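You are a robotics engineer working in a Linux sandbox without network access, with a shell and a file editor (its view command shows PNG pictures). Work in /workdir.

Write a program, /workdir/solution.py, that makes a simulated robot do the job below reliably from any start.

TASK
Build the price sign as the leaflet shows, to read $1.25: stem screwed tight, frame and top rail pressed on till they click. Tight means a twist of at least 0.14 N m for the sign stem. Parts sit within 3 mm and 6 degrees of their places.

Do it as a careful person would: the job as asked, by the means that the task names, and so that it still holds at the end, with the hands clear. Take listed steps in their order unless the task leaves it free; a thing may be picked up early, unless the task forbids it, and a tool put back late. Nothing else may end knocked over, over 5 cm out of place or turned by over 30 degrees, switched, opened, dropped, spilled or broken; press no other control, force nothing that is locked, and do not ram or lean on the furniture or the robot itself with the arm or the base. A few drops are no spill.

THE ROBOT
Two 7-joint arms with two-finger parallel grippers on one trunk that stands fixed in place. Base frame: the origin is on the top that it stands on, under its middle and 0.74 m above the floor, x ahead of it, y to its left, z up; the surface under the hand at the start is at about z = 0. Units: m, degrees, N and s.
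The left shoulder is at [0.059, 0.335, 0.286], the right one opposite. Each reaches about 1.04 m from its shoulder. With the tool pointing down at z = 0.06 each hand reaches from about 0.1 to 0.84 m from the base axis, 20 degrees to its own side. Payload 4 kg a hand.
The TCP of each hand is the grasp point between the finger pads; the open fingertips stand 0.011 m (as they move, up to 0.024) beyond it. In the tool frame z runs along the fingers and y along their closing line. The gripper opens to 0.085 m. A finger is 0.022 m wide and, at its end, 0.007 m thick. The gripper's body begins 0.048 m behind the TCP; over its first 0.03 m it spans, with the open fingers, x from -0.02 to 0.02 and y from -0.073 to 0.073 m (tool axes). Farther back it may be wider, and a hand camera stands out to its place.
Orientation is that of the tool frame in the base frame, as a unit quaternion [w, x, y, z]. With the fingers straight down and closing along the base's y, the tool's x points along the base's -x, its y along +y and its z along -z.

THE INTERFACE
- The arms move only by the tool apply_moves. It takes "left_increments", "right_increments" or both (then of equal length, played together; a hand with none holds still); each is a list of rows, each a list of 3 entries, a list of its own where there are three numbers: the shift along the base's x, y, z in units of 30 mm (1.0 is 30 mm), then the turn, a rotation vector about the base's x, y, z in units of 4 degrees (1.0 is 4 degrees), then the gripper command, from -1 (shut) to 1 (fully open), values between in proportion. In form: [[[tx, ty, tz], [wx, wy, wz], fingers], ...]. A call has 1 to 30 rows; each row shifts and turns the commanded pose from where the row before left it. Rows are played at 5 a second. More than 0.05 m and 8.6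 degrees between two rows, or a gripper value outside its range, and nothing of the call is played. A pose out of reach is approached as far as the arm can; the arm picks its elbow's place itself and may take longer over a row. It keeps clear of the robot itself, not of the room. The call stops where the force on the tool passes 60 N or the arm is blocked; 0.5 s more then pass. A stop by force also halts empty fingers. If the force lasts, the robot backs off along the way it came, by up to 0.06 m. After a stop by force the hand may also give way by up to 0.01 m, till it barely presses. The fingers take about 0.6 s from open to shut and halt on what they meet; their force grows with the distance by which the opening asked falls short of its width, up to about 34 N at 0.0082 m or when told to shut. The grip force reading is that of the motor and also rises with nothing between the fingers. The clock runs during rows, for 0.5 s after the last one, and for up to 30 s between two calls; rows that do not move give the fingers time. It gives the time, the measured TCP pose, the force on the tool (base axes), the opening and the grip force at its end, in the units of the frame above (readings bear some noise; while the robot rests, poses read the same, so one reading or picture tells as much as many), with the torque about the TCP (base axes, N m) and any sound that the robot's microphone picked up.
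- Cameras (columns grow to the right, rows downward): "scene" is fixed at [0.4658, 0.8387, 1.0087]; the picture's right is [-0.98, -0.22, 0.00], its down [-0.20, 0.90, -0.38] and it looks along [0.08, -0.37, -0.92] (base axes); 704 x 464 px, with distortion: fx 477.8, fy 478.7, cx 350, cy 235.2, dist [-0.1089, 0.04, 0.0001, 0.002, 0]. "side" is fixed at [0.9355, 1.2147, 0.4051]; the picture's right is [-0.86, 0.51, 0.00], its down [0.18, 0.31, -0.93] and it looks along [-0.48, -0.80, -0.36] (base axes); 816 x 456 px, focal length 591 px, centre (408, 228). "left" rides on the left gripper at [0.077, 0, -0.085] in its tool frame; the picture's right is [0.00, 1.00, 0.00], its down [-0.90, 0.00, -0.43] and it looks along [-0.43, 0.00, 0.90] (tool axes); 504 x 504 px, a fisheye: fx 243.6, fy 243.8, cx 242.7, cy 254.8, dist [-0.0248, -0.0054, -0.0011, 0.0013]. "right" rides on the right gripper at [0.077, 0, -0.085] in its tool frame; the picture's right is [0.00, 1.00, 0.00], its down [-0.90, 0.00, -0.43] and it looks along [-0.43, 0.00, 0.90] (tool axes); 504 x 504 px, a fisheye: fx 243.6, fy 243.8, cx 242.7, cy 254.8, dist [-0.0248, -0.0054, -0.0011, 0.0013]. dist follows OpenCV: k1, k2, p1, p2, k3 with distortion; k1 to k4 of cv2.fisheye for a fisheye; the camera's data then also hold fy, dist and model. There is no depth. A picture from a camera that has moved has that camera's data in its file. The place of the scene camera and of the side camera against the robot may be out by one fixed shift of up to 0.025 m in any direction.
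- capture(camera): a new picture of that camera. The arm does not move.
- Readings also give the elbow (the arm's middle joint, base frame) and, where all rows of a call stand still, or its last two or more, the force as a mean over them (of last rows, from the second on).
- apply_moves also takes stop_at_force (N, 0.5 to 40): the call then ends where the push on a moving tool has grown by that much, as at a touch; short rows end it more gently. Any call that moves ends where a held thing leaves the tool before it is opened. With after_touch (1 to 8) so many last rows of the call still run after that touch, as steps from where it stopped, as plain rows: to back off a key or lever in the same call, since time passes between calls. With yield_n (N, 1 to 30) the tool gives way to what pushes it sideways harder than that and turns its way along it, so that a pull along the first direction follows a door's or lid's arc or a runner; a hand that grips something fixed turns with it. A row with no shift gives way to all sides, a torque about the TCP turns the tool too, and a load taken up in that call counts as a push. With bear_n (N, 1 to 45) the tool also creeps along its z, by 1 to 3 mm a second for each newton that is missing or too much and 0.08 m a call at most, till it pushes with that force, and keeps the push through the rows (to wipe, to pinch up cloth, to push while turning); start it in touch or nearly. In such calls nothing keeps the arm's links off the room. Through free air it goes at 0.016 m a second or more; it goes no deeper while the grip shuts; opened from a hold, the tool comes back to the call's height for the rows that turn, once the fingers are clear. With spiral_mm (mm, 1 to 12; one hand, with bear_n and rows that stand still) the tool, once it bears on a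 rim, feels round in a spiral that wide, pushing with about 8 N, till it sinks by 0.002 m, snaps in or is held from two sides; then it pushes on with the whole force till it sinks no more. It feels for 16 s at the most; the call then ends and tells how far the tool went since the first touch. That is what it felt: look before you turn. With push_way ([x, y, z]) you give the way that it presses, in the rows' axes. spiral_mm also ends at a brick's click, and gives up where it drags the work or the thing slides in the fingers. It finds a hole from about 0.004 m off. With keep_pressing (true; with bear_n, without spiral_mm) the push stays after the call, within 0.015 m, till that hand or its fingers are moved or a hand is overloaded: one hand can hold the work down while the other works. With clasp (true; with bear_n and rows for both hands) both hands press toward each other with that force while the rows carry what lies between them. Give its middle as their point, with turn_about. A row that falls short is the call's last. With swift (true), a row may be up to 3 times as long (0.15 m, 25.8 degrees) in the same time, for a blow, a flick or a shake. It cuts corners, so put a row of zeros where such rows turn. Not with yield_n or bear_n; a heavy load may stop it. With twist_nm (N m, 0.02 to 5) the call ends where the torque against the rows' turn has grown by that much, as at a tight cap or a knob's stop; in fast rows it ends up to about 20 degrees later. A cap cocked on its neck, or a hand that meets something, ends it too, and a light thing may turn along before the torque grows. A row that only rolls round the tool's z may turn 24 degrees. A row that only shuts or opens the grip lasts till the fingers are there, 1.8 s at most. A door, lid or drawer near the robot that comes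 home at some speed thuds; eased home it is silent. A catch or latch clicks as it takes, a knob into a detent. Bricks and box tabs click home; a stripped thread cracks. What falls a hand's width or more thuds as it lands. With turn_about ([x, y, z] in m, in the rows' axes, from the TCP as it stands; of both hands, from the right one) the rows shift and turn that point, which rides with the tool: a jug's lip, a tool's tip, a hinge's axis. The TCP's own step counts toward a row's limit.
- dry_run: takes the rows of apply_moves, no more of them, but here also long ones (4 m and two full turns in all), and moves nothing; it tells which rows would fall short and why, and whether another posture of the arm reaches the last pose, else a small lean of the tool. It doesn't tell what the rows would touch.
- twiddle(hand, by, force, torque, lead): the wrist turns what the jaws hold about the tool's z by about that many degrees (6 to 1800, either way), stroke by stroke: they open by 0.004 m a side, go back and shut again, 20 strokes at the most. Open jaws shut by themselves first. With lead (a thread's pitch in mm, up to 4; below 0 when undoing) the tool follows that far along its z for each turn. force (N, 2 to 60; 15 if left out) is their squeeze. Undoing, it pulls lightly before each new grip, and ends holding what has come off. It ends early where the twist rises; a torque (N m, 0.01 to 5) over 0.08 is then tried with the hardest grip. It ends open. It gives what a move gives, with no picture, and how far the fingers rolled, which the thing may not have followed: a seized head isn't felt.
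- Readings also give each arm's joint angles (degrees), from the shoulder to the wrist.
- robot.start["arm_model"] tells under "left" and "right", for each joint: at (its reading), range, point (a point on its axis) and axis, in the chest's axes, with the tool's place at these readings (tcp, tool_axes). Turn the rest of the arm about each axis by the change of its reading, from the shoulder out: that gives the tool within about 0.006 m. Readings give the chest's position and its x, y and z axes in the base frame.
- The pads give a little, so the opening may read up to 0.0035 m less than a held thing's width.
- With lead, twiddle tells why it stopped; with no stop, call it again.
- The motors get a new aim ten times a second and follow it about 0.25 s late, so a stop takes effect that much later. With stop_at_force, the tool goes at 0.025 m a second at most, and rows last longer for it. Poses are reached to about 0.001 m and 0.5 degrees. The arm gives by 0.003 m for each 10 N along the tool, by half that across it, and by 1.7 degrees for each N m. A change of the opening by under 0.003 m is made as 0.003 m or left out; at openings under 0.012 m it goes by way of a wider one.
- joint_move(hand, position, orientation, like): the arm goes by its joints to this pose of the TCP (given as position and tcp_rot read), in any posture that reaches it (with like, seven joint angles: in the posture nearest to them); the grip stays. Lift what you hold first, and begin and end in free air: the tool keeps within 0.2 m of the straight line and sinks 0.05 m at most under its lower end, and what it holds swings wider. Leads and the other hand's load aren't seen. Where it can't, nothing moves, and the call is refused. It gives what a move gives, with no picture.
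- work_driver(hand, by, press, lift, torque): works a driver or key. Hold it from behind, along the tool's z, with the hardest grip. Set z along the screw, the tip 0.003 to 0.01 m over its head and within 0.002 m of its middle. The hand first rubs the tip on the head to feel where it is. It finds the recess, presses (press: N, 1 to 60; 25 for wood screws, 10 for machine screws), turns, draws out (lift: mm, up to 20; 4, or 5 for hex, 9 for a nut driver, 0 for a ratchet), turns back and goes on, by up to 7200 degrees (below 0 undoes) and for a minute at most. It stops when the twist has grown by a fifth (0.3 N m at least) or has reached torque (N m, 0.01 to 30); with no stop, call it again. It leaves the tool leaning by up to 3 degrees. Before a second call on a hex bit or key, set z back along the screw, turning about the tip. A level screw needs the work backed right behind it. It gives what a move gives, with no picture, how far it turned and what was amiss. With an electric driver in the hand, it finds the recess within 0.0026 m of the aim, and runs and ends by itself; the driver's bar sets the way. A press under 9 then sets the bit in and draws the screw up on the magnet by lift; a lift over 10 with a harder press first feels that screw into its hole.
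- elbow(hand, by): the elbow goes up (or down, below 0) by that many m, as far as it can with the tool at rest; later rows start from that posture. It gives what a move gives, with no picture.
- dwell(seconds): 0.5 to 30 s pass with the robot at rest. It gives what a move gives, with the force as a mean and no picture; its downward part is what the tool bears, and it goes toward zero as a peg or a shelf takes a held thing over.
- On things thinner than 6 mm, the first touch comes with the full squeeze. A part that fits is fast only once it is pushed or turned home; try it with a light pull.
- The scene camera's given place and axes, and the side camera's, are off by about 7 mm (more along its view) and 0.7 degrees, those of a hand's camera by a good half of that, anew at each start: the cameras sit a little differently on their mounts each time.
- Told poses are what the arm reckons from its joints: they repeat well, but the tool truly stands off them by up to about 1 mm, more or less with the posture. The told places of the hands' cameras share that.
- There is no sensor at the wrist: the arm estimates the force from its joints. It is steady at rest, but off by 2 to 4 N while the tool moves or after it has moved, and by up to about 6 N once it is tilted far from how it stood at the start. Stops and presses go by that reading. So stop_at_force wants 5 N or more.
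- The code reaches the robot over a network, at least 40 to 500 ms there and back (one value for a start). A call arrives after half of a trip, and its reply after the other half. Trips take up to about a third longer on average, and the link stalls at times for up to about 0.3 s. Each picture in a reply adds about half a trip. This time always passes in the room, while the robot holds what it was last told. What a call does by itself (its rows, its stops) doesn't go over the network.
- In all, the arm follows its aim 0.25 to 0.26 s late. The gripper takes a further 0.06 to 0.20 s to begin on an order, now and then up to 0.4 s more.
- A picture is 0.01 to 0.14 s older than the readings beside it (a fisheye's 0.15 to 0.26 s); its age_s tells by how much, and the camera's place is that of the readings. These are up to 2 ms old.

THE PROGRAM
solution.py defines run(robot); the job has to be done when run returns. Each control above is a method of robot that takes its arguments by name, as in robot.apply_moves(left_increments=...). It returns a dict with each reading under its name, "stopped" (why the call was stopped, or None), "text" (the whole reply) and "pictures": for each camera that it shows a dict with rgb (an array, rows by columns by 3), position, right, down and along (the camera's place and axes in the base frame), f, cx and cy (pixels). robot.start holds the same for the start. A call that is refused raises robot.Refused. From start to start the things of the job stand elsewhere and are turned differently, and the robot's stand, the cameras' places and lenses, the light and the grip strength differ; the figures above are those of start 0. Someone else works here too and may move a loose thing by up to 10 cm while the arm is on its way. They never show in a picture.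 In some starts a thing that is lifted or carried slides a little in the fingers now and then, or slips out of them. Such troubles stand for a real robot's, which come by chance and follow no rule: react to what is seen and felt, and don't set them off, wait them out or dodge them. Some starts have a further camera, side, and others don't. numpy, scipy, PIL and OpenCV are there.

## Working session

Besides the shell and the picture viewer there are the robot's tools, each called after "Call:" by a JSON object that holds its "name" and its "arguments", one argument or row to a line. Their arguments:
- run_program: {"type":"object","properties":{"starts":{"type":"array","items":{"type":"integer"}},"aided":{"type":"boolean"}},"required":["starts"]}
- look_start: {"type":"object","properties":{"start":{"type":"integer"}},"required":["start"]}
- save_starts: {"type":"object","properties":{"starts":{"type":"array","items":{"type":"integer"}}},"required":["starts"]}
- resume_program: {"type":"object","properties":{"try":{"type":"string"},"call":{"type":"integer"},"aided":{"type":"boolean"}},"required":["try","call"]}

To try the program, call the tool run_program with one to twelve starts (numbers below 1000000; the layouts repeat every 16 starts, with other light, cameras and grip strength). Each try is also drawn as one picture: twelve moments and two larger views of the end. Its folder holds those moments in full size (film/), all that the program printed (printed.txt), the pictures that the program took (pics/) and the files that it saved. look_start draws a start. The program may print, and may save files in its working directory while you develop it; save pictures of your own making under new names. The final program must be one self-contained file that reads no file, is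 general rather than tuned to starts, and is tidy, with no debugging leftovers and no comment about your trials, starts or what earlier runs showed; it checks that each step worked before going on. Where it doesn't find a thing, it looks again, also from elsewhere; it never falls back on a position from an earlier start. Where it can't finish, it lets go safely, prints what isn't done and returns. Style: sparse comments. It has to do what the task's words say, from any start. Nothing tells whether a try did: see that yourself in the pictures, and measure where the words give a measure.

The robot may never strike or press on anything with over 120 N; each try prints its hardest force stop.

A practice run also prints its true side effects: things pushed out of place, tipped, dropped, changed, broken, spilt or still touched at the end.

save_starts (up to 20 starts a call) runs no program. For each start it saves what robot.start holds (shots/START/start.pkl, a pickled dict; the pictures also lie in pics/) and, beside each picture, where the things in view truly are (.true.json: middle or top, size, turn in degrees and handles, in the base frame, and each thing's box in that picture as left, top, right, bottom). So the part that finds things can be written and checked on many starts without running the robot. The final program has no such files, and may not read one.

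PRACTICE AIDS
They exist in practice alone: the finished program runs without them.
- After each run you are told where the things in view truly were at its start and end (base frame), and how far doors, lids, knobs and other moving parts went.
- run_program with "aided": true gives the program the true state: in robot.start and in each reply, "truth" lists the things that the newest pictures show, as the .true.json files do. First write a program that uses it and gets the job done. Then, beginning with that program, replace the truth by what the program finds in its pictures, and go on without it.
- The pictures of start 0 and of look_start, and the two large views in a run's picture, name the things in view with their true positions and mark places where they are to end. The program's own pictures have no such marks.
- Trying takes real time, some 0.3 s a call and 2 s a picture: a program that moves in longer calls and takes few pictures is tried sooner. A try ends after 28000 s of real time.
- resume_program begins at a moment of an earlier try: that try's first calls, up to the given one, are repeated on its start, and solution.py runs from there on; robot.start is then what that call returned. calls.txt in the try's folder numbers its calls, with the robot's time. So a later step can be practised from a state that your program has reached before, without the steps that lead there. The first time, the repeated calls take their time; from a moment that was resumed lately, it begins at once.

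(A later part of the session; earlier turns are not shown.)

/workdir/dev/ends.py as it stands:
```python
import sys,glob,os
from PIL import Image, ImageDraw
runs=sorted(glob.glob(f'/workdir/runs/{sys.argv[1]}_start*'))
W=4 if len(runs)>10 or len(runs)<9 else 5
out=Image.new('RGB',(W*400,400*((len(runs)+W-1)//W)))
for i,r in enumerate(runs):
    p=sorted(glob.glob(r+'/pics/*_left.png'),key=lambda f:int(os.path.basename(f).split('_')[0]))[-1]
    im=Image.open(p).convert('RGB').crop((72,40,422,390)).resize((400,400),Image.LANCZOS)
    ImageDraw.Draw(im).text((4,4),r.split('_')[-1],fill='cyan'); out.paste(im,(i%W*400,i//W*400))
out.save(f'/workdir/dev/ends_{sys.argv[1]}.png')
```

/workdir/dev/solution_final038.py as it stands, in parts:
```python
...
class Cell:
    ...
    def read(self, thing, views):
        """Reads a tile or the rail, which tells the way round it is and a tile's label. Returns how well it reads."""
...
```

Call:
{"name": "run_program", "arguments": {
  "starts": [812,813,814,815,828,829,830,831,907,908,909,910]
}}

```text
start 812: the program ran to its end; ended at 783 s after 366 calls; force stops 0; side effects: none; picture: runs/039_start812/film.png
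truly, at the start (base frame, m): sign foot middle [0.6, 0.432, 0.016], turned -123.0 degrees; sale flash middle [0.731, 0.657, 0.044], turned -118.0 degrees; dollar tile middle [0.406, 0.295, 0.038], turned -136.0 degrees; numeral one tile middle [0.506, 0.295, 0.038], turned -136.0 degrees; numeral two tile middle [0.454, 0.245, 0.038], turned -136.0 degrees; numeral five tile middle [0.409, 0.396, 0.038], turned -136.0 degrees; sign stem middle [0.559, 0.558, 0.012], turned 40.0 degrees; sign frame middle [0.779, 0.586, 0.059], turned -118.0 degrees; top rail middle [0.648, 0.734, 0.008], turned 25.0 degrees; numeral seven tile middle [0.458, 0.345, 0.038], turned -136.0 degrees; numeral nine tile middle [0.357, 0.346, 0.038], turned -136.0 degrees; orange t-shirt middle [0.089, 0.135, 0.035], its own corners (two of the hem, then the upper outer ends) [[0.007, 0.193, 0.002], [0.052, 0.114, 0.001], [0.088, 0.036, 0.001], [0.12, 0.222, 0.001]], the middle of its top edge [0.185, 0.094, 0.01], 22% lying open; numeral block middle [0.432, 0.32, 0.01], turned -136.0 degrees; fitting block middle [0.743, 0.605, 0.01], turned -118.0 degrees; leaflet middle [0.767, 0.328, 0.133], turned -134.0 degrees
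truly, at the end (base frame, m): sign foot middle [0.6, 0.433, 0.016], turned -126.0 degrees; sale flash middle [0.601, 0.433, 0.22], turned -135.0 degrees; dollar tile middle [0.648, 0.48, 0.136], turned -135.0 degrees; numeral one tile middle [0.615, 0.449, 0.136], turned -135.0 degrees; numeral two tile middle [0.584, 0.417, 0.136], turned -135.0 degrees; numeral five tile middle [0.552, 0.384, 0.136], turned -135.0 degrees; sign stem middle [0.6, 0.433, 0.056], turned 110.0 degrees; sign frame middle [0.6, 0.433, 0.129], turned -135.0 degrees; top rail middle [0.6, 0.433, 0.185], turned 45.0 degrees; numeral nine tile middle [0.358, 0.345, 0.038], turned -136.0 degrees; numeral seven tile middle [0.458, 0.345, 0.038], turned -136.0 degrees; orange t-shirt middle [0.089, 0.135, 0.035], its own corners (two of the hem, then the upper outer ends) [[0.007, 0.193, 0.002], [0.052, 0.114, 0.001], [0.088, 0.036, 0.001], [0.12, 0.222, 0.001]], the middle of its top edge [0.185, 0.094, 0.01], 22% lying open; numeral block middle [0.432, 0.32, 0.01], turned -136.0 degrees
Trouble: the stem is not tight
The sign is built.

start 813: the program ran to its end; ended at 857 s after 391 calls; force stops 0; side effects: none; picture: runs/039_start813/film.png
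truly, at the start (base frame, m): sign foot middle [0.561, 0.463, 0.016], turned 50.0 degrees; sale flash middle [0.741, 0.632, 0.044], turned -128.0 degrees; dollar tile middle [0.434, 0.282, 0.038], turned -145.0 degrees; numeral one tile middle [0.533, 0.265, 0.038], turned -145.0 degrees; numeral two tile middle [0.473, 0.224, 0.038], turned -145.0 degrees; numeral five tile middle [0.453, 0.381, 0.038], turned -145.0 degrees; sign stem middle [0.528, 0.63, 0.012], turned -134.0 degrees; sign frame middle [0.776, 0.555, 0.059], turned -128.0 degrees; top rail middle [0.641, 0.747, 0.008], turned -159.0 degrees; numeral nine tile middle [0.394, 0.34, 0.038], turned -145.0 degrees; numeral seven tile middle [0.493, 0.323, 0.038], turned -145.0 degrees; numeral block middle [0.463, 0.302, 0.01], turned -145.0 degrees; orange t-shirt middle [0.089, 0.135, 0.035], its own corners (two of the hem, then the upper outer ends) [[0.007, 0.193, 0.002], [0.052, 0.114, 0.001], [0.088, 0.036, 0.001], [0.12, 0.222, 0.001]], the middle of its top edge [0.185, 0.094, 0.01], 22% lying open; leaflet middle [0.782, 0.308, 0.133], turned -138.0 degrees; fitting block middle [0.744, 0.579, 0.01], turned -128.0 degrees
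truly, at the end (base frame, m): sign foot middle [0.56, 0.463, 0.016], turned 49.0 degrees; sale flash middle [0.561, 0.463, 0.22], turned -106.0 degrees; dollar tile middle [0.578, 0.528, 0.136], turned -105.0 degrees; numeral one tile middle [0.567, 0.484, 0.136], turned -105.0 degrees; numeral two tile middle [0.554, 0.442, 0.136], turned -105.0 degrees; numeral five tile middle [0.542, 0.397, 0.136], turned -105.0 degrees; sign stem middle [0.56, 0.463, 0.056], turned 117.0 degrees; sign frame middle [0.56, 0.463, 0.129], turned -105.0 degrees; top rail middle [0.56, 0.463, 0.185], turned -105.0 degrees; numeral nine tile middle [0.394, 0.34, 0.038], turned -146.0 degrees; orange t-shirt middle [0.089, 0.135, 0.035], its own corners (two of the hem, then the upper outer ends) [[0.007, 0.193, 0.002], [0.052, 0.114, 0.001], [0.088, 0.036, 0.001], [0.12, 0.222, 0.001]], the middle of its top edge [0.185, 0.094, 0.01], 22% lying open; numeral seven tile middle [0.493, 0.323, 0.038], turned -146.0 degrees; numeral block middle [0.463, 0.303, 0.01], turned -146.0 degrees
The sign is built.

start 814: the program ran to its end; ended at 827 s after 370 calls; force stops 0; side effects: none; picture: runs/039_start814/film.png
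truly, at the start (base frame, m): sign foot middle [0.615, 0.427, 0.016], turned -62.0 degrees; sale flash middle [0.718, 0.699, 0.044], turned -133.0 degrees; dollar tile middle [0.424, 0.335, 0.038], turned -132.0 degrees; numeral one tile middle [0.524, 0.341, 0.038], turned -132.0 degrees; numeral two tile middle [0.476, 0.288, 0.038], turned -132.0 degrees; numeral five tile middle [0.421, 0.435, 0.038], turned -132.0 degrees; sign stem middle [0.514, 0.504, 0.012], turned -25.0 degrees; sign frame middle [0.746, 0.619, 0.059], turned -133.0 degrees; top rail middle [0.592, 0.709, 0.008], turned -157.0 degrees; numeral nine tile middle [0.372, 0.382, 0.038], turned -132.0 degrees; numeral seven tile middle [0.473, 0.388, 0.038], turned -132.0 degrees; numeral block middle [0.448, 0.361, 0.01], turned -132.0 degrees; orange t-shirt middle [0.089, 0.135, 0.035], its own corners (two of the hem, then the upper outer ends) [[0.007, 0.193, 0.002], [0.052, 0.114, 0.001], [0.088, 0.036, 0.001], [0.12, 0.222, 0.001]], the middle of its top edge [0.185, 0.094, 0.01], 22% lying open; leaflet middle [0.698, 0.231, 0.133], turned -135.0 degrees
truly, at the end (base frame, m): sign foot middle [0.615, 0.426, 0.016], turned -62.0 degrees; sale flash middle [0.615, 0.427, 0.22], turned -135.0 degrees; dollar tile middle [0.662, 0.474, 0.136], turned -135.0 degrees; numeral one tile middle [0.631, 0.442, 0.136], turned -135.0 degrees; numeral two tile middle [0.6, 0.41, 0.136], turned -135.0 degrees; numeral five tile middle [0.567, 0.378, 0.136], turned -135.0 degrees; sign stem middle [0.615, 0.426, 0.056], turned 127.0 degrees; sign frame middle [0.615, 0.426, 0.129], turned -135.0 degrees; top rail middle [0.615, 0.426, 0.185], turned 45.0 degrees; numeral nine tile middle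 [0.372, 0.382, 0.038], turned -132.0 degrees; numeral seven tile middle [0.473, 0.388, 0.038], turned -132.0 degrees; orange t-shirt middle [0.089, 0.135, 0.035], its own corners (two of the hem, then the upper outer ends) [[0.007, 0.193, 0.002], [0.052, 0.114, 0.001], [0.088, 0.036, 0.001], [0.12, 0.222, 0.001]], the middle of its top edge [0.185, 0.094, 0.01], 22% lying open; numeral block middle [0.448, 0.361, 0.01], turned -132.0 degrees; fitting block middle [0.716, 0.646, 0.01], turned -133.0 degrees
Trouble: the stem slipped out of the fingers
The sign is built.

start 815: the program ran to its end; ended at 917 s after 412 calls; force stops 0; side effects: none; picture: runs/039_start815/film.png
truly, at the start (base frame, m): sign foot middle [0.592, 0.521, 0.016], turned -143.0 degrees; sale flash middle [0.73, 0.752, 0.044], turned -119.0 degrees; dollar tile middle [0.502, 0.33, 0.038], turned -142.0 degrees; numeral one tile middle [0.602, 0.32, 0.038], turned -142.0 degrees; numeral two tile middle [0.545, 0.275, 0.038], turned -142.0 degrees; numeral five tile middle [0.515, 0.43, 0.038], turned -142.0 degrees; sign stem middle [0.375, 0.417, 0.012], turned -35.0 degrees; sign frame middle [0.777, 0.681, 0.059], turned -119.0 degrees; top rail middle [0.482, 0.583, 0.008], turned 46.0 degrees; orange t-shirt middle [0.125, 0.17, 0.035], its own corners (two of the hem, then the upper outer ends) [[0.042, 0.229, 0.002], [0.087, 0.149, 0.001], [0.123, 0.071, 0.001], [0.155, 0.258, 0.001]], the middle of its top edge [0.22, 0.129, 0.01], 22% lying open
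truly, at the end (base frame, m): sign foot middle [0.592, 0.521, 0.016], turned -144.0 degrees; sale flash middle [0.592, 0.521, 0.22], turned -120.0 degrees; dollar tile middle [0.626, 0.579, 0.136], turned -120.0 degrees; numeral one tile middle [0.603, 0.54, 0.136], turned -120.0 degrees; numeral two tile middle [0.581, 0.501, 0.136], turned -120.0 degrees; numeral five tile middle [0.559, 0.462, 0.136], turned -120.0 degrees; sign stem middle [0.592, 0.521, 0.056], turned 111.0 degrees; sign frame middle [0.592, 0.521, 0.129], turned -120.0 degrees; top rail middle [0.592, 0.521, 0.185], turned 60.0 degrees; numeral nine tile middle [0.459, 0.384, 0.038], turned -142.0 degrees; orange t-shirt middle [0.125, 0.17, 0.035], its own corners (two of the hem, then the upper outer ends) [[0.042, 0.229, 0.002], [0.087, 0.149, 0.001], [0.123, 0.071, 0.001], [0.155, 0.258, 0.001]], the middle of its top edge [0.22, 0.129, 0.01], 22% lying open; numeral seven tile middle [0.559, 0.374, 0.038], turned -142.0 degrees; numeral block middle [0.531, 0.352, 0.01], turned -142.0 degrees
Trouble: the stem slipped out of the fingers
Trouble: the tile 2 slipped out of the fingers
The sign is built.

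start 828: the program ran to its end; ended at 824 s after 393 calls; force stops 0; side effects: none; picture: runs/039_start828/film.png
truly, at the start (base frame, m): sign foot middle [0.6, 0.432, 0.016], turned -123.0 degrees; sale flash middle [0.731, 0.657, 0.044], turned -118.0 degrees; dollar tile middle [0.406, 0.295, 0.038], turned -136.0 degrees; numeral one tile middle [0.506, 0.295, 0.038], turned -136.0 degrees; numeral two tile middle [0.454, 0.245, 0.038], turned -136.0 degrees; numeral five tile middle [0.409, 0.396, 0.038], turned -136.0 degrees; sign stem middle [0.559, 0.558, 0.012], turned 40.0 degrees; sign frame middle [0.779, 0.586, 0.059], turned -118.0 degrees; top rail middle [0.648, 0.734, 0.008], turned 25.0 degrees; numeral seven tile middle [0.458, 0.345, 0.038], turned -136.0 degrees; numeral nine tile middle [0.357, 0.346, 0.038], turned -136.0 degrees; numeral block middle [0.432, 0.32, 0.01], turned -136.0 degrees; orange t-shirt middle [0.089, 0.135, 0.035], its own corners (two of the hem, then the upper outer ends) [[0.007, 0.193, 0.002], [0.052, 0.114, 0.001], [0.088, 0.036, 0.001], [0.12, 0.222, 0.001]], the middle of its top edge [0.185, 0.094, 0.01], 22% lying open; fitting block middle [0.743, 0.605, 0.01], turned -118.0 degrees; leaflet middle [0.767, 0.328, 0.133], turned -134.0 degrees
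truly, at the end (base frame, m): sign foot middle [0.6, 0.432, 0.016], turned -124.0 degrees; sale flash middle [0.6, 0.432, 0.22], turned -136.0 degrees; dollar tile middle [0.648, 0.479, 0.136], turned -136.0 degrees; numeral one tile middle [0.616, 0.448, 0.136], turned -136.0 degrees; numeral two tile middle [0.584, 0.416, 0.136], turned -136.0 degrees; numeral five tile middle [0.551, 0.385, 0.136], turned -136.0 degrees; sign stem middle [0.6, 0.432, 0.056], turned 122.0 degrees; sign frame middle [0.6, 0.432, 0.129], turned -136.0 degrees; top rail middle [0.6, 0.432, 0.185], turned 44.0 degrees; numeral nine tile middle [0.357, 0.346, 0.038], turned -136.0 degrees; numeral seven tile middle [0.458, 0.345, 0.038], turned -136.0 degrees; orange t-shirt middle [0.089, 0.135, 0.035], its own corners (two of the hem, then the upper outer ends) [[0.007, 0.193, 0.002], [0.052, 0.114, 0.001], [0.088, 0.036, 0.001], [0.12, 0.222, 0.001]], the middle of its top edge [0.185, 0.094, 0.01], 22% lying open; numeral block middle [0.432, 0.32, 0.01], turned -136.0 degrees
Trouble: the rail slipped out of the fingers
The sign is built.

start 829: the program ran to its end; ended at 971 s after 384 calls; force stops 0; side effects: none; picture: runs/039_start829/film.png
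truly, at the start (base frame, m): sign foot middle [0.561, 0.463, 0.016], turned 50.0 degrees; sale flash middle [0.741, 0.632, 0.044], turned -128.0 degrees; dollar tile middle [0.434, 0.282, 0.038], turned -145.0 degrees; numeral one tile middle [0.533, 0.265, 0.038], turned -145.0 degrees; numeral two tile middle [0.473, 0.224, 0.038], turned -145.0 degrees; numeral five tile middle [0.453, 0.381, 0.038], turned -145.0 degrees; sign stem middle [0.528, 0.63, 0.012], turned -134.0 degrees; sign frame middle [0.776, 0.555, 0.059], turned -128.0 degrees; top rail middle [0.641, 0.747, 0.008], turned -159.0 degrees; numeral nine tile middle [0.394, 0.34, 0.038], turned -145.0 degrees; numeral seven tile middle [0.493, 0.323, 0.038], turned -145.0 degrees; numeral block middle [0.463, 0.302, 0.01], turned -145.0 degrees; orange t-shirt middle [0.089, 0.135, 0.035], its own corners (two of the hem, then the upper outer ends) [[0.007, 0.193, 0.002], [0.052, 0.114, 0.001], [0.088, 0.036, 0.001], [0.12, 0.222, 0.001]], the middle of its top edge [0.185, 0.094, 0.01], 22% lying open
truly, at the end (base frame, m): sign foot middle [0.561, 0.463, 0.016], turned 49.0 degrees; sale flash middle [0.561, 0.463, 0.22], turned -105.0 degrees; dollar tile middle [0.578, 0.528, 0.136], turned -105.0 degrees; numeral one tile middle [0.567, 0.485, 0.136], turned -105.0 degrees; numeral two tile middle [0.554, 0.441, 0.136], turned -105.0 degrees; numeral five tile middle [0.543, 0.398, 0.136], turned -105.0 degrees; sign stem middle [0.561, 0.463, 0.056], turned 122.0 degrees; sign frame middle [0.561, 0.463, 0.129], turned -105.0 degrees; top rail middle [0.561, 0.463, 0.185], turned -105.0 degrees; numeral nine tile middle [0.394, 0.34, 0.038], turned -145.0 degrees; orange t-shirt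 middle [0.089, 0.135, 0.035], its own corners (two of the hem, then the upper outer ends) [[0.007, 0.193, 0.002], [0.052, 0.114, 0.001], [0.088, 0.036, 0.001], [0.12, 0.222, 0.001]], the middle of its top edge [0.185, 0.094, 0.01], 22% lying open; numeral seven tile middle [0.493, 0.323, 0.038], turned -145.0 degrees; numeral block middle [0.463, 0.303, 0.01], turned -145.0 degrees
The sign is built.

start 830: the program ran to its end; ended at 990 s after 418 calls; force stops 0; side effects: none; picture: runs/039_start830/film.png
truly, at the start (base frame, m): sign foot middle [0.615, 0.427, 0.016], turned -62.0 degrees; sale flash middle [0.718, 0.699, 0.044], turned -133.0 degrees; dollar tile middle [0.424, 0.335, 0.038], turned -132.0 degrees; numeral one tile middle [0.524, 0.341, 0.038], turned -132.0 degrees; numeral two tile middle [0.476, 0.288, 0.038], turned -132.0 degrees; numeral five tile middle [0.421, 0.435, 0.038], turned -132.0 degrees; sign stem middle [0.514, 0.504, 0.012], turned -25.0 degrees; sign frame middle [0.746, 0.619, 0.059], turned -133.0 degrees; top rail middle [0.592, 0.709, 0.008], turned -157.0 degrees; numeral nine tile middle [0.372, 0.382, 0.038], turned -132.0 degrees; numeral seven tile middle [0.473, 0.388, 0.038], turned -132.0 degrees; numeral block middle [0.448, 0.361, 0.01], turned -132.0 degrees; orange t-shirt middle [0.089, 0.135, 0.035], its own corners (two of the hem, then the upper outer ends) [[0.007, 0.193, 0.002], [0.052, 0.114, 0.001], [0.088, 0.036, 0.001], [0.12, 0.222, 0.001]], the middle of its top edge [0.185, 0.094, 0.01], 22% lying open; leaflet middle [0.698, 0.231, 0.133], turned -135.0 degrees
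truly, at the end (base frame, m): sign foot middle [0.615, 0.427, 0.016], turned -62.0 degrees; sale flash middle [0.615, 0.428, 0.22], turned -135.0 degrees; dollar tile middle [0.662, 0.475, 0.136], turned -135.0 degrees; numeral one tile middle [0.631, 0.443, 0.136], turned -135.0 degrees; numeral two tile middle [0.599, 0.412, 0.136], turned -135.0 degrees; numeral five tile middle [0.567, 0.379, 0.136], turned -135.0 degrees; sign stem middle [0.615, 0.427, 0.056], turned -51.0 degrees; sign frame middle [0.615, 0.427, 0.129], turned -135.0 degrees; top rail middle [0.615, 0.427, 0.185], turned 45.0 degrees; numeral nine tile middle [0.372, 0.382, 0.038], turned -132.0 degrees; numeral seven tile middle [0.473, 0.388, 0.038], turned -132.0 degrees; orange t-shirt middle [0.089, 0.135, 0.035], its own corners (two of the hem, then the upper outer ends) [[0.007, 0.193, 0.002], [0.052, 0.114, 0.001], [0.088, 0.036, 0.001], [0.12, 0.222, 0.001]], the middle of its top edge [0.185, 0.094, 0.01], 22% lying open; numeral block middle [0.448, 0.361, 0.01], turned -132.0 degrees; fitting block middle [0.716, 0.646, 0.01], turned -133.0 degrees
Trouble: the stem is not where it was seen
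Trouble: the stem slipped out of the fingers
The sign is built.

start 831: the program ran to its end; ended at 1029 s after 455 calls; force stops 0; side effects: none; picture: runs/039_start831/film.png
truly, at the start (base frame, m): sign foot middle [0.592, 0.521, 0.016], turned -143.0 degrees; sale flash middle [0.73, 0.752, 0.044], turned -119.0 degrees; dollar tile middle [0.502, 0.33, 0.038], turned -142.0 degrees; numeral one tile middle [0.602, 0.32, 0.038], turned -142.0 degrees; numeral two tile middle [0.545, 0.275, 0.038], turned -142.0 degrees; numeral five tile middle [0.515, 0.43, 0.038], turned -142.0 degrees; sign stem middle [0.375, 0.417, 0.012], turned -35.0 degrees; sign frame middle [0.777, 0.681, 0.059], turned -119.0 degrees; top rail middle [0.482, 0.583, 0.008], turned 46.0 degrees; numeral nine tile middle [0.458, 0.385, 0.038], turned -142.0 degrees; orange t-shirt middle [0.125, 0.17, 0.035], its own corners (two of the hem, then the upper outer ends) [[0.042, 0.229, 0.002], [0.087, 0.149, 0.001], [0.123, 0.071, 0.001], [0.155, 0.258, 0.001]], the middle of its top edge [0.22, 0.129, 0.01], 22% lying open; numeral seven tile middle [0.558, 0.375, 0.038], turned -142.0 degrees; numeral block middle [0.53, 0.352, 0.01], turned -142.0 degrees
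truly, at the end (base frame, m): sign foot middle [0.592, 0.52, 0.016], turned -143.0 degrees; sale flash middle [0.592, 0.52, 0.22], turned -150.0 degrees; dollar tile middle [0.65, 0.554, 0.136], turned -150.0 degrees; numeral one tile middle [0.611, 0.531, 0.136], turned -150.0 degrees; numeral two tile middle [0.572, 0.51, 0.136], turned -150.0 degrees; numeral five tile middle [0.533, 0.487, 0.136], turned -150.0 degrees; sign stem middle [0.592, 0.52, 0.056], turned -136.0 degrees; sign frame middle [0.592, 0.52, 0.129], turned -150.0 degrees; top rail middle [0.592, 0.52, 0.185], turned 30.0 degrees; numeral nine tile middle [0.458, 0.385, 0.038], turned -142.0 degrees; orange t-shirt middle [0.125, 0.17, 0.035], its own corners (two of the hem, then the upper outer ends) [[0.042, 0.229, 0.002], [0.087, 0.149, 0.001], [0.123, 0.071, 0.001], [0.155, 0.258, 0.001]], the middle of its top edge [0.22, 0.129, 0.01], 22% lying open; numeral seven tile middle [0.558, 0.375, 0.038], turned -142.0 degrees; numeral block middle [0.53, 0.353, 0.01], turned -142.0 degrees
Trouble: the stem slipped out of the fingers
Trouble: the tile 1. slipped out of the fingers
The sign is built.

start 907: the program ran to its end; ended at 809 s after 365 calls; force stops 0; side effects: none; picture: runs/039_start907/film.png
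truly, at the start (base frame, m): sign foot middle [0.607, 0.432, 0.016], turned -158.0 degrees; sale flash middle [0.78, 0.625, 0.044], turned -131.0 degrees; dollar tile middle [0.366, 0.355, 0.038], turned -141.0 degrees; numeral one tile middle [0.466, 0.346, 0.038], turned -141.0 degrees; numeral two tile middle [0.41, 0.3, 0.038], turned -141.0 degrees; numeral five tile middle [0.378, 0.455, 0.038], turned -141.0 degrees; sign stem middle [0.488, 0.597, 0.012], turned -109.0 degrees; sign frame middle [0.81, 0.545, 0.059], turned -131.0 degrees; top rail middle [0.66, 0.73, 0.008], turned -173.0 degrees; numeral seven tile middle [0.422, 0.4, 0.038], turned -141.0 degrees; numeral nine tile middle [0.322, 0.409, 0.038], turned -141.0 degrees; numeral block middle [0.394, 0.377, 0.01], turned -141.0 degrees; orange t-shirt middle [0.089, 0.135, 0.035], its own corners (two of the hem, then the upper outer ends) [[0.007, 0.193, 0.002], [0.052, 0.114, 0.001], [0.088, 0.036, 0.001], [0.12, 0.222, 0.001]], the middle of its top edge [0.185, 0.094, 0.01], 22% lying open
truly, at the end (base frame, m): sign foot middle [0.607, 0.432, 0.016], turned -158.0 degrees; sale flash middle [0.607, 0.432, 0.22], turned -135.0 degrees; dollar tile middle [0.654, 0.48, 0.136], turned -135.0 degrees; numeral one tile middle [0.623, 0.448, 0.136], turned -135.0 degrees; numeral two tile middle [0.591, 0.416, 0.136], turned -135.0 degrees; numeral five tile middle [0.559, 0.384, 0.136], turned -135.0 degrees; sign stem middle [0.607, 0.432, 0.056], turned 123.0 degrees; sign frame middle [0.607, 0.432, 0.129], turned -135.0 degrees; top rail middle [0.607, 0.432, 0.185], turned 45.0 degrees; numeral nine tile middle [0.322, 0.409, 0.038], turned -141.0 degrees; numeral seven tile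 middle [0.422, 0.4, 0.038], turned -141.0 degrees; numeral block middle [0.394, 0.377, 0.01], turned -141.0 degrees; orange t-shirt middle [0.089, 0.135, 0.035], its own corners (two of the hem, then the upper outer ends) [[0.007, 0.193, 0.002], [0.052, 0.114, 0.001], [0.088, 0.036, 0.001], [0.12, 0.222, 0.001]], the middle of its top edge [0.185, 0.094, 0.01], 22% lying open
The sign is built.

start 908: the program ran to its end; ended at 794 s after 356 calls; force stops 0; side effects: none; picture: runs/039_start908/film.png
truly, at the start (base frame, m): sign foot middle [0.6, 0.432, 0.016], turned -123.0 degrees; sale flash middle [0.731, 0.657, 0.044], turned -118.0 degrees; dollar tile middle [0.406, 0.295, 0.038], turned -136.0 degrees; numeral one tile middle [0.506, 0.295, 0.038], turned -136.0 degrees; numeral two tile middle [0.454, 0.245, 0.038], turned -136.0 degrees; numeral five tile middle [0.409, 0.396, 0.038], turned -136.0 degrees; sign stem middle [0.559, 0.558, 0.012], turned 40.0 degrees; sign frame middle [0.779, 0.586, 0.059], turned -118.0 degrees; top rail middle [0.648, 0.734, 0.008], turned 25.0 degrees; numeral seven tile middle [0.458, 0.345, 0.038], turned -136.0 degrees; numeral nine tile middle [0.357, 0.346, 0.038], turned -136.0 degrees; numeral block middle [0.432, 0.32, 0.01], turned -136.0 degrees; orange t-shirt middle [0.089, 0.135, 0.035], its own corners (two of the hem, then the upper outer ends) [[0.007, 0.193, 0.002], [0.052, 0.114, 0.001], [0.088, 0.036, 0.001], [0.12, 0.222, 0.001]], the middle of its top edge [0.185, 0.094, 0.01], 22% lying open; fitting block middle [0.743, 0.605, 0.01], turned -118.0 degrees; leaflet middle [0.767, 0.328, 0.133], turned -134.0 degrees
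truly, at the end (base frame, m): sign foot middle [0.598, 0.432, 0.016], turned -125.0 degrees; sale flash middle [0.598, 0.433, 0.22], turned -135.0 degrees; dollar tile middle [0.646, 0.48, 0.136], turned -135.0 degrees; numeral one tile middle [0.614, 0.449, 0.136], turned -135.0 degrees; numeral two tile middle [0.582, 0.417, 0.136], turned -135.0 degrees; numeral five tile middle [0.55, 0.385, 0.136], turned -135.0 degrees; sign stem middle [0.598, 0.432, 0.056], turned 122.0 degrees; sign frame middle [0.598, 0.432, 0.129], turned -135.0 degrees; top rail middle [0.598, 0.432, 0.185], turned 45.0 degrees; numeral nine tile middle [0.358, 0.346, 0.038], turned -136.0 degrees; numeral seven tile middle [0.458, 0.345, 0.038], turned -136.0 degrees; orange t-shirt middle [0.089, 0.135, 0.035], its own corners (two of the hem, then the upper outer ends) [[0.007, 0.193, 0.002], [0.052, 0.114, 0.001], [0.088, 0.036, 0.001], [0.12, 0.222, 0.001]], the middle of its top edge [0.185, 0.094, 0.01], 22% lying open; numeral block middle [0.432, 0.32, 0.01], turned -136.0 degrees
The sign is built.

start 909: the program ran to its end; ended at 914 s after 388 calls; force stops 0; side effects: none; picture: runs/039_start909/film.png
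truly, at the start (base frame, m): sign foot middle [0.561, 0.463, 0.016], turned 50.0 degrees; sale flash middle [0.741, 0.632, 0.044], turned -128.0 degrees; dollar tile middle [0.434, 0.282, 0.038], turned -145.0 degrees; numeral one tile middle [0.533, 0.265, 0.038], turned -145.0 degrees; numeral two tile middle [0.473, 0.224, 0.038], turned -145.0 degrees; numeral five tile middle [0.453, 0.381, 0.038], turned -145.0 degrees; sign stem middle [0.528, 0.63, 0.012], turned -134.0 degrees; sign frame middle [0.776, 0.555, 0.059], turned -128.0 degrees; top rail middle [0.641, 0.747, 0.008], turned -159.0 degrees; numeral seven tile middle [0.493, 0.323, 0.038], turned -145.0 degrees; numeral nine tile middle [0.394, 0.34, 0.038], turned -145.0 degrees; fitting block middle [0.744, 0.579, 0.01], turned -128.0 degrees; numeral block middle [0.463, 0.302, 0.01], turned -145.0 degrees; orange t-shirt middle [0.089, 0.135, 0.035], its own corners (two of the hem, then the upper outer ends) [[0.007, 0.193, 0.002], [0.052, 0.114, 0.001], [0.088, 0.036, 0.001], [0.12, 0.222, 0.001]], the middle of its top edge [0.185, 0.094, 0.01], 22% lying open; leaflet middle [0.782, 0.308, 0.133], turned -138.0 degrees
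truly, at the end (base frame, m): sign foot middle [0.561, 0.463, 0.016], turned 50.0 degrees; sale flash middle [0.561, 0.463, 0.22], turned -104.0 degrees; dollar tile middle [0.578, 0.529, 0.136], turned -104.0 degrees; numeral one tile middle [0.567, 0.485, 0.136], turned -104.0 degrees; numeral two tile middle [0.555, 0.441, 0.136], turned -104.0 degrees; numeral five tile middle [0.544, 0.397, 0.136], turned -105.0 degrees; sign stem middle [0.561, 0.463, 0.056], turned 123.0 degrees; sign frame middle [0.561, 0.463, 0.129], turned -104.0 degrees; top rail middle [0.561, 0.463, 0.185], turned -104.0 degrees; numeral nine tile middle [0.394, 0.34, 0.038], turned -145.0 degrees; orange t-shirt middle [0.089, 0.135, 0.035], its own corners (two of the hem, then the upper outer ends) [[0.007, 0.193, 0.002], [0.052, 0.114, 0.001], [0.088, 0.036, 0.001], [0.12, 0.222, 0.001]], the middle of its top edge [0.185, 0.094, 0.01], 22% lying open; numeral seven tile middle [0.493, 0.323, 0.038], turned -145.0 degrees; numeral block middle [0.463, 0.303, 0.01], turned -145.0 degrees
Trouble: the fingers missed the rail
The sign is built.

start 910: the program ran to its end; ended at 918 s after 403 calls; force stops 0; side effects: none; picture: runs/039_start910/film.png
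truly, at the start (base frame, m): sign foot middle [0.615, 0.427, 0.016], turned -62.0 degrees; sale flash middle [0.718, 0.699, 0.044], turned -133.0 degrees; dollar tile middle [0.424, 0.335, 0.038], turned -132.0 degrees; numeral one tile middle [0.524, 0.341, 0.038], turned -132.0 degrees; numeral two tile middle [0.476, 0.288, 0.038], turned -132.0 degrees; numeral five tile middle [0.421, 0.435, 0.038], turned -132.0 degrees; sign stem middle [0.514, 0.504, 0.012], turned -25.0 degrees; sign frame middle [0.746, 0.619, 0.059], turned -133.0 degrees; top rail middle [0.592, 0.709, 0.008], turned -157.0 degrees; numeral seven tile middle [0.473, 0.388, 0.038], turned -132.0 degrees; numeral nine tile middle [0.372, 0.382, 0.038], turned -132.0 degrees; numeral block middle [0.448, 0.361, 0.01], turned -132.0 degrees; orange t-shirt middle [0.089, 0.135, 0.035], its own corners (two of the hem, then the upper outer ends) [[0.007, 0.193, 0.002], [0.052, 0.114, 0.001], [0.088, 0.036, 0.001], [0.12, 0.222, 0.001]], the middle of its top edge [0.185, 0.094, 0.01], 22% lying open; fitting block middle [0.716, 0.646, 0.01], turned -133.0 degrees; leaflet middle [0.698, 0.231, 0.133], turned -135.0 degrees
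truly, at the end (base frame, m): sign foot middle [0.615, 0.427, 0.016], turned -63.0 degrees; sale flash middle [0.615, 0.427, 0.22], turned -135.0 degrees; dollar tile middle [0.663, 0.474, 0.136], turned -136.0 degrees; numeral one tile middle [0.631, 0.443, 0.136], turned -136.0 degrees; numeral two tile middle [0.599, 0.412, 0.136], turned -135.0 degrees; numeral five tile middle [0.567, 0.379, 0.136], turned -136.0 degrees; sign stem middle [0.615, 0.427, 0.056], turned 108.0 degrees; sign frame middle [0.615, 0.427, 0.129], turned -136.0 degrees; top rail middle [0.615, 0.427, 0.185], turned 44.0 degrees; numeral nine tile middle [0.372, 0.383, 0.038], turned -133.0 degrees; numeral seven tile middle [0.472, 0.389, 0.038], turned -133.0 degrees; orange t-shirt middle [0.089, 0.135, 0.035], its own corners (two of the hem, then the upper outer ends) [[0.007, 0.193, 0.002], [0.052, 0.114, 0.001], [0.088, 0.036, 0.001], [0.12, 0.222, 0.001]], the middle of its top edge [0.185, 0.094, 0.01], 22% lying open; numeral block middle [0.448, 0.362, 0.01], turned -133.0 degrees; fitting block middle [0.716, 0.646, 0.01], turned -133.0 degrees
Trouble: the fingers missed the rail
Trouble: the rail slipped out of the fingers
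The sign is built.
```

```bash
cd /workdir && python dev/ends.py 039; ls dev/*.md dev/*.txt 2>/dev/null; ls dev/*leaf* 2>/dev/null; python - <<'E'
import json,glob
f=sorted(glob.glob('/workdir/shots/*/pics/*scene*.true.json'))[0]
print(f); print(open(f).read()[:2500])
E
```

```text
/workdir/shots/0/pics/000_scene.true.json
{"time_s": 0.0, "things": [{"name": "sign foot", "centre": [0.603, 0.432, 0.016], "size": [0.12, 0.12, 0.032], "yaw": 150.0, "tilt": 0, "foot_top_z": [0.0, 0.032], "box": [299, 198, 354, 248]}, {"name": "sale flash", "centre": [0.745, 0.639, 0.044], "size": [0.084, 0.003, 0.073], "yaw": -129.0, "tilt": 0, "foot_top_z": [0.007, 0.08], "box": [217, 279, 252, 305]}, {"name": "dollar tile", "centre": [0.444, 0.249, 0.038], "size": [0.04, 0.004, 0.066], "yaw": -137.0, "tilt": 0, "foot_top_z": [0.005, 0.071], "box": [403, 147, 422, 168]}, {"name": "numeral one tile", "centre": [0.544, 0.247, 0.038], "size": [0.04, 0.004, 0.066], "yaw": -137.0, "tilt": 0, "foot_top_z": [0.005, 0.071], "box": [361, 138, 378, 160]}, {"name": "numeral two tile", "centre": [0.492, 0.198, 0.038], "size": [0.04, 0.004, 0.066], "yaw": -137.0, "tilt": 0, "foot_top_z": [0.005, 0.071], "box": [387, 125, 404, 146]}, {"name": "numeral five tile", "centre": [0.449, 0.349, 0.038], "size": [0.04, 0.004, 0.066], "yaw": -137.0, "tilt": 0, "foot_top_z": [0.005, 0.071], "box": [394, 185, 412, 205]}, {"name": "sign stem", "centre": [0.471, 0.576, 0.012], "size": [0.024, 0.024, 0.072], "yaw": 78.0, "tilt": 90, "foot_top_z": [0.0, 0.024], "box": [362, 277, 384, 311]}, {"name": "sign frame", "centre": [0.778, 0.56, 0.059], "size": [0.201, 0.024, 0.108], "yaw": -129.0, "tilt": 0, "foot_top_z": [0.005, 0.113], "box": [181, 213, 273, 288]}, {"name": "top rail", "centre": [0.633, 0.716, 0.008], "size":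 [0.207, 0.016, 0.022], "yaw": -96.0, "tilt": 90, "foot_top_z": [0.0, 0.016], "box": [254, 295, 303, 397]}, {"name": "numeral nine tile", "centre": [0.396, 0.3, 0.038], "size": [0.04, 0.004, 0.066], "yaw": -137.0, "tilt": 0, "foot_top_z": [0.005, 0.071], "box": [420, 170, 439, 191]}, {"name": "numeral block", "centre": [0.47, 0.273, 0.01], "size": [0.13, 0.17, 0.019], "yaw": -137.0, "tilt": 0, "foot_top_z": [0.0, 0.019], "box": [355, 134, 442, 216]}, {"name": "numeral seven tile", "centre": [0.497, 0.298, 0.038], "size": [0.04, 0.004, 0.066], "yaw": -137.0, "tilt": 0, "foot_top_z": [0.005, 0.071], "box": [377, 162, 395, 183]}, {"name": "orange t-shirt", "centre": [0.089, 0.135, 0.035], "corners": [[-0.012, 0.164, 0.003], [0.078, 0.027, 0.009], [0.19, 0.098, 0.003], [0.124, 0.239, 0.01]], "top_z": 0.12, "own_corners": [[0.007, 0.193, 0.002], [0.052, 0.114, 0.001], [0.088, 0.036, 0.001], [0.12, 0.222, 0.001]], "lies_open": 0.22, "neck": [0.185, 0.094, 0.01], "box": [539, 114, 600, 194]}]}
```

View /workdir/dev/ends_039.png

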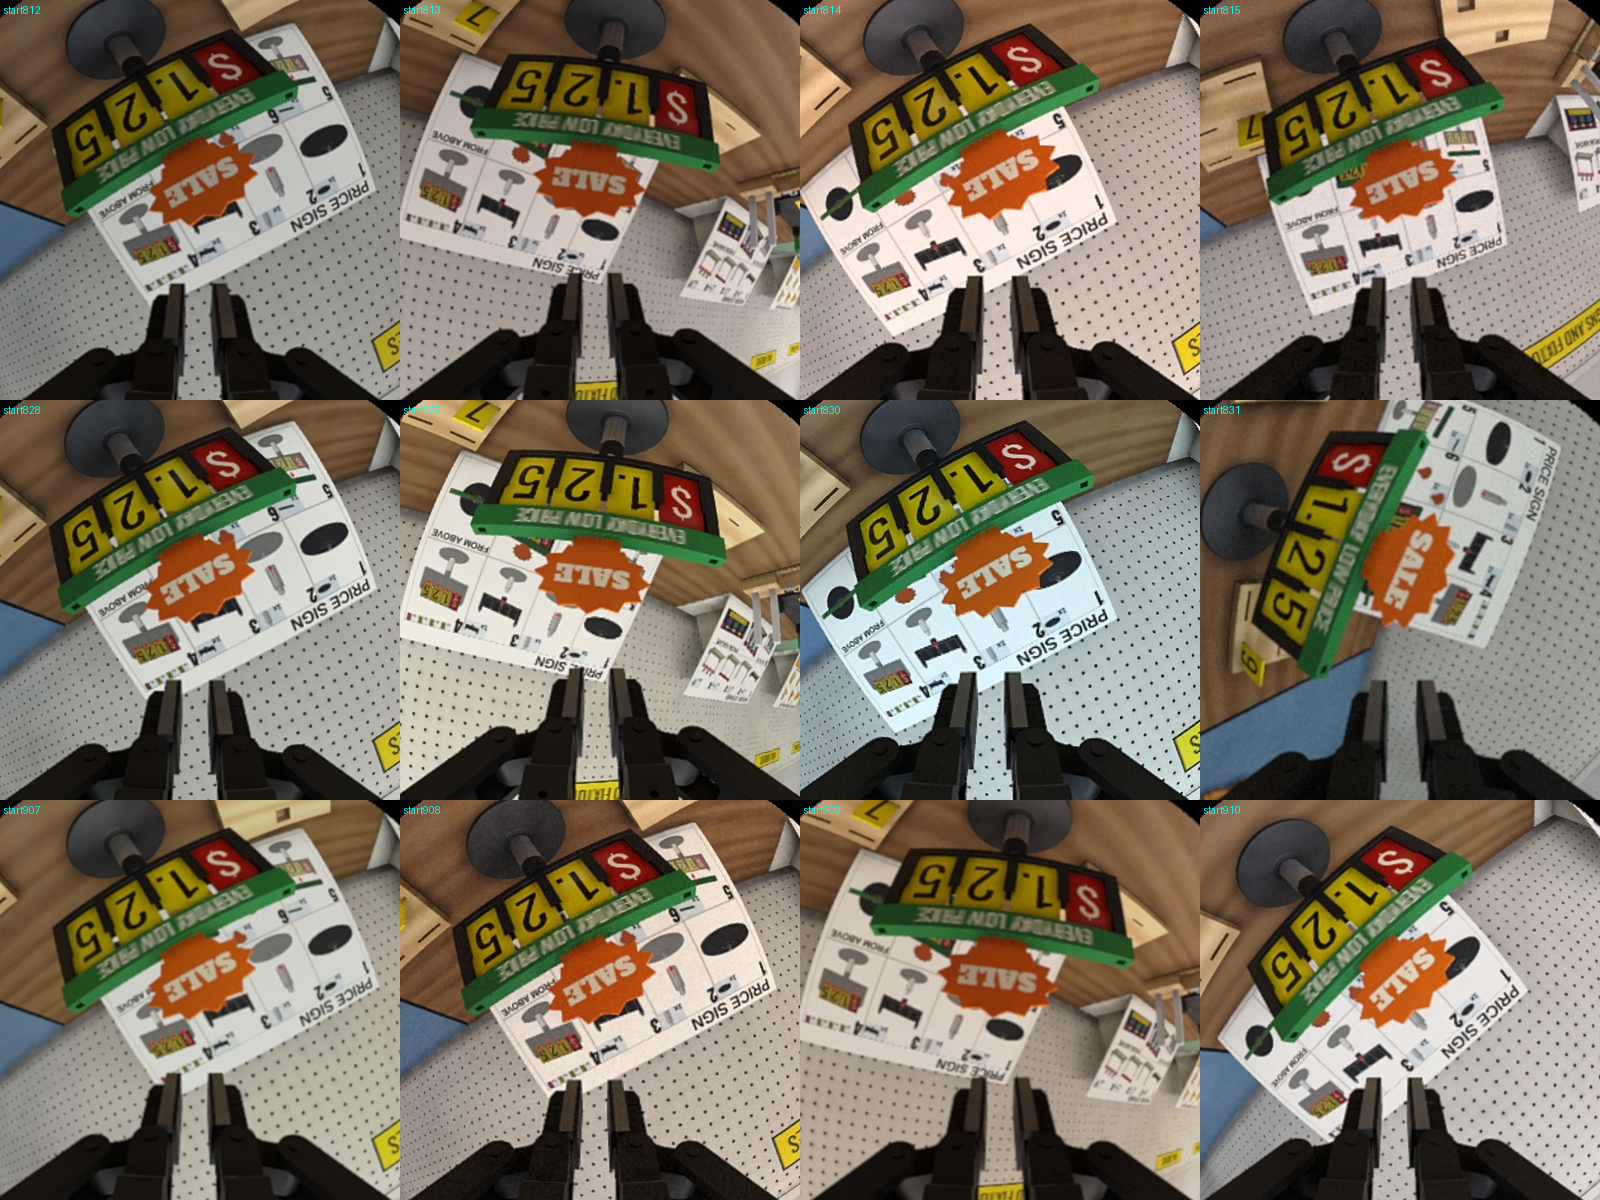

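View /workdir/start0/pics/000_scene.png

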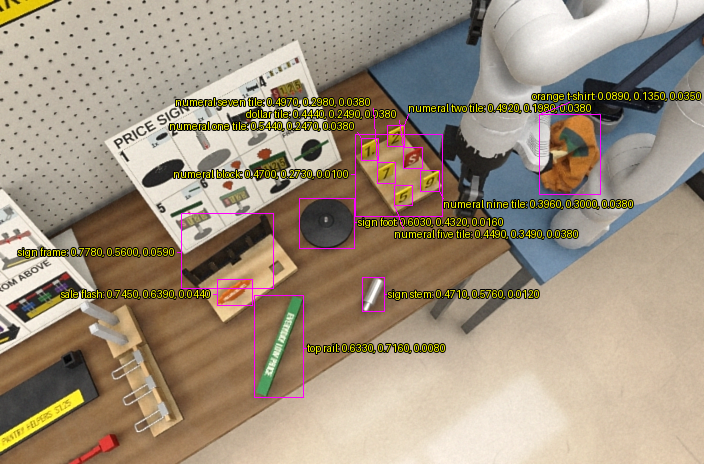

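```bash
cd /workdir && cmp solution.py runs/039_start910/solution.py && cmp solution.py runs/038_start800/solution.py && echo same; cat runs/03[89]_*/printed.txt | sed 's/the \(tile [^ ]*\|rail\|stem\|frame\|flash\) slipped/a part slipped/; s/missed the .*/missed a part/' | sort | uniq -c; grep -l slipped runs/03[89]_*/printed.txt | wc -l
```

```text
same
     24 The sign is built.
     14 Trouble: a part slipped out of the fingers
      6 Trouble: the fingers missed a part
      2 Trouble: the stem is not tight
      2 Trouble: the stem is not where it was seen
10
```

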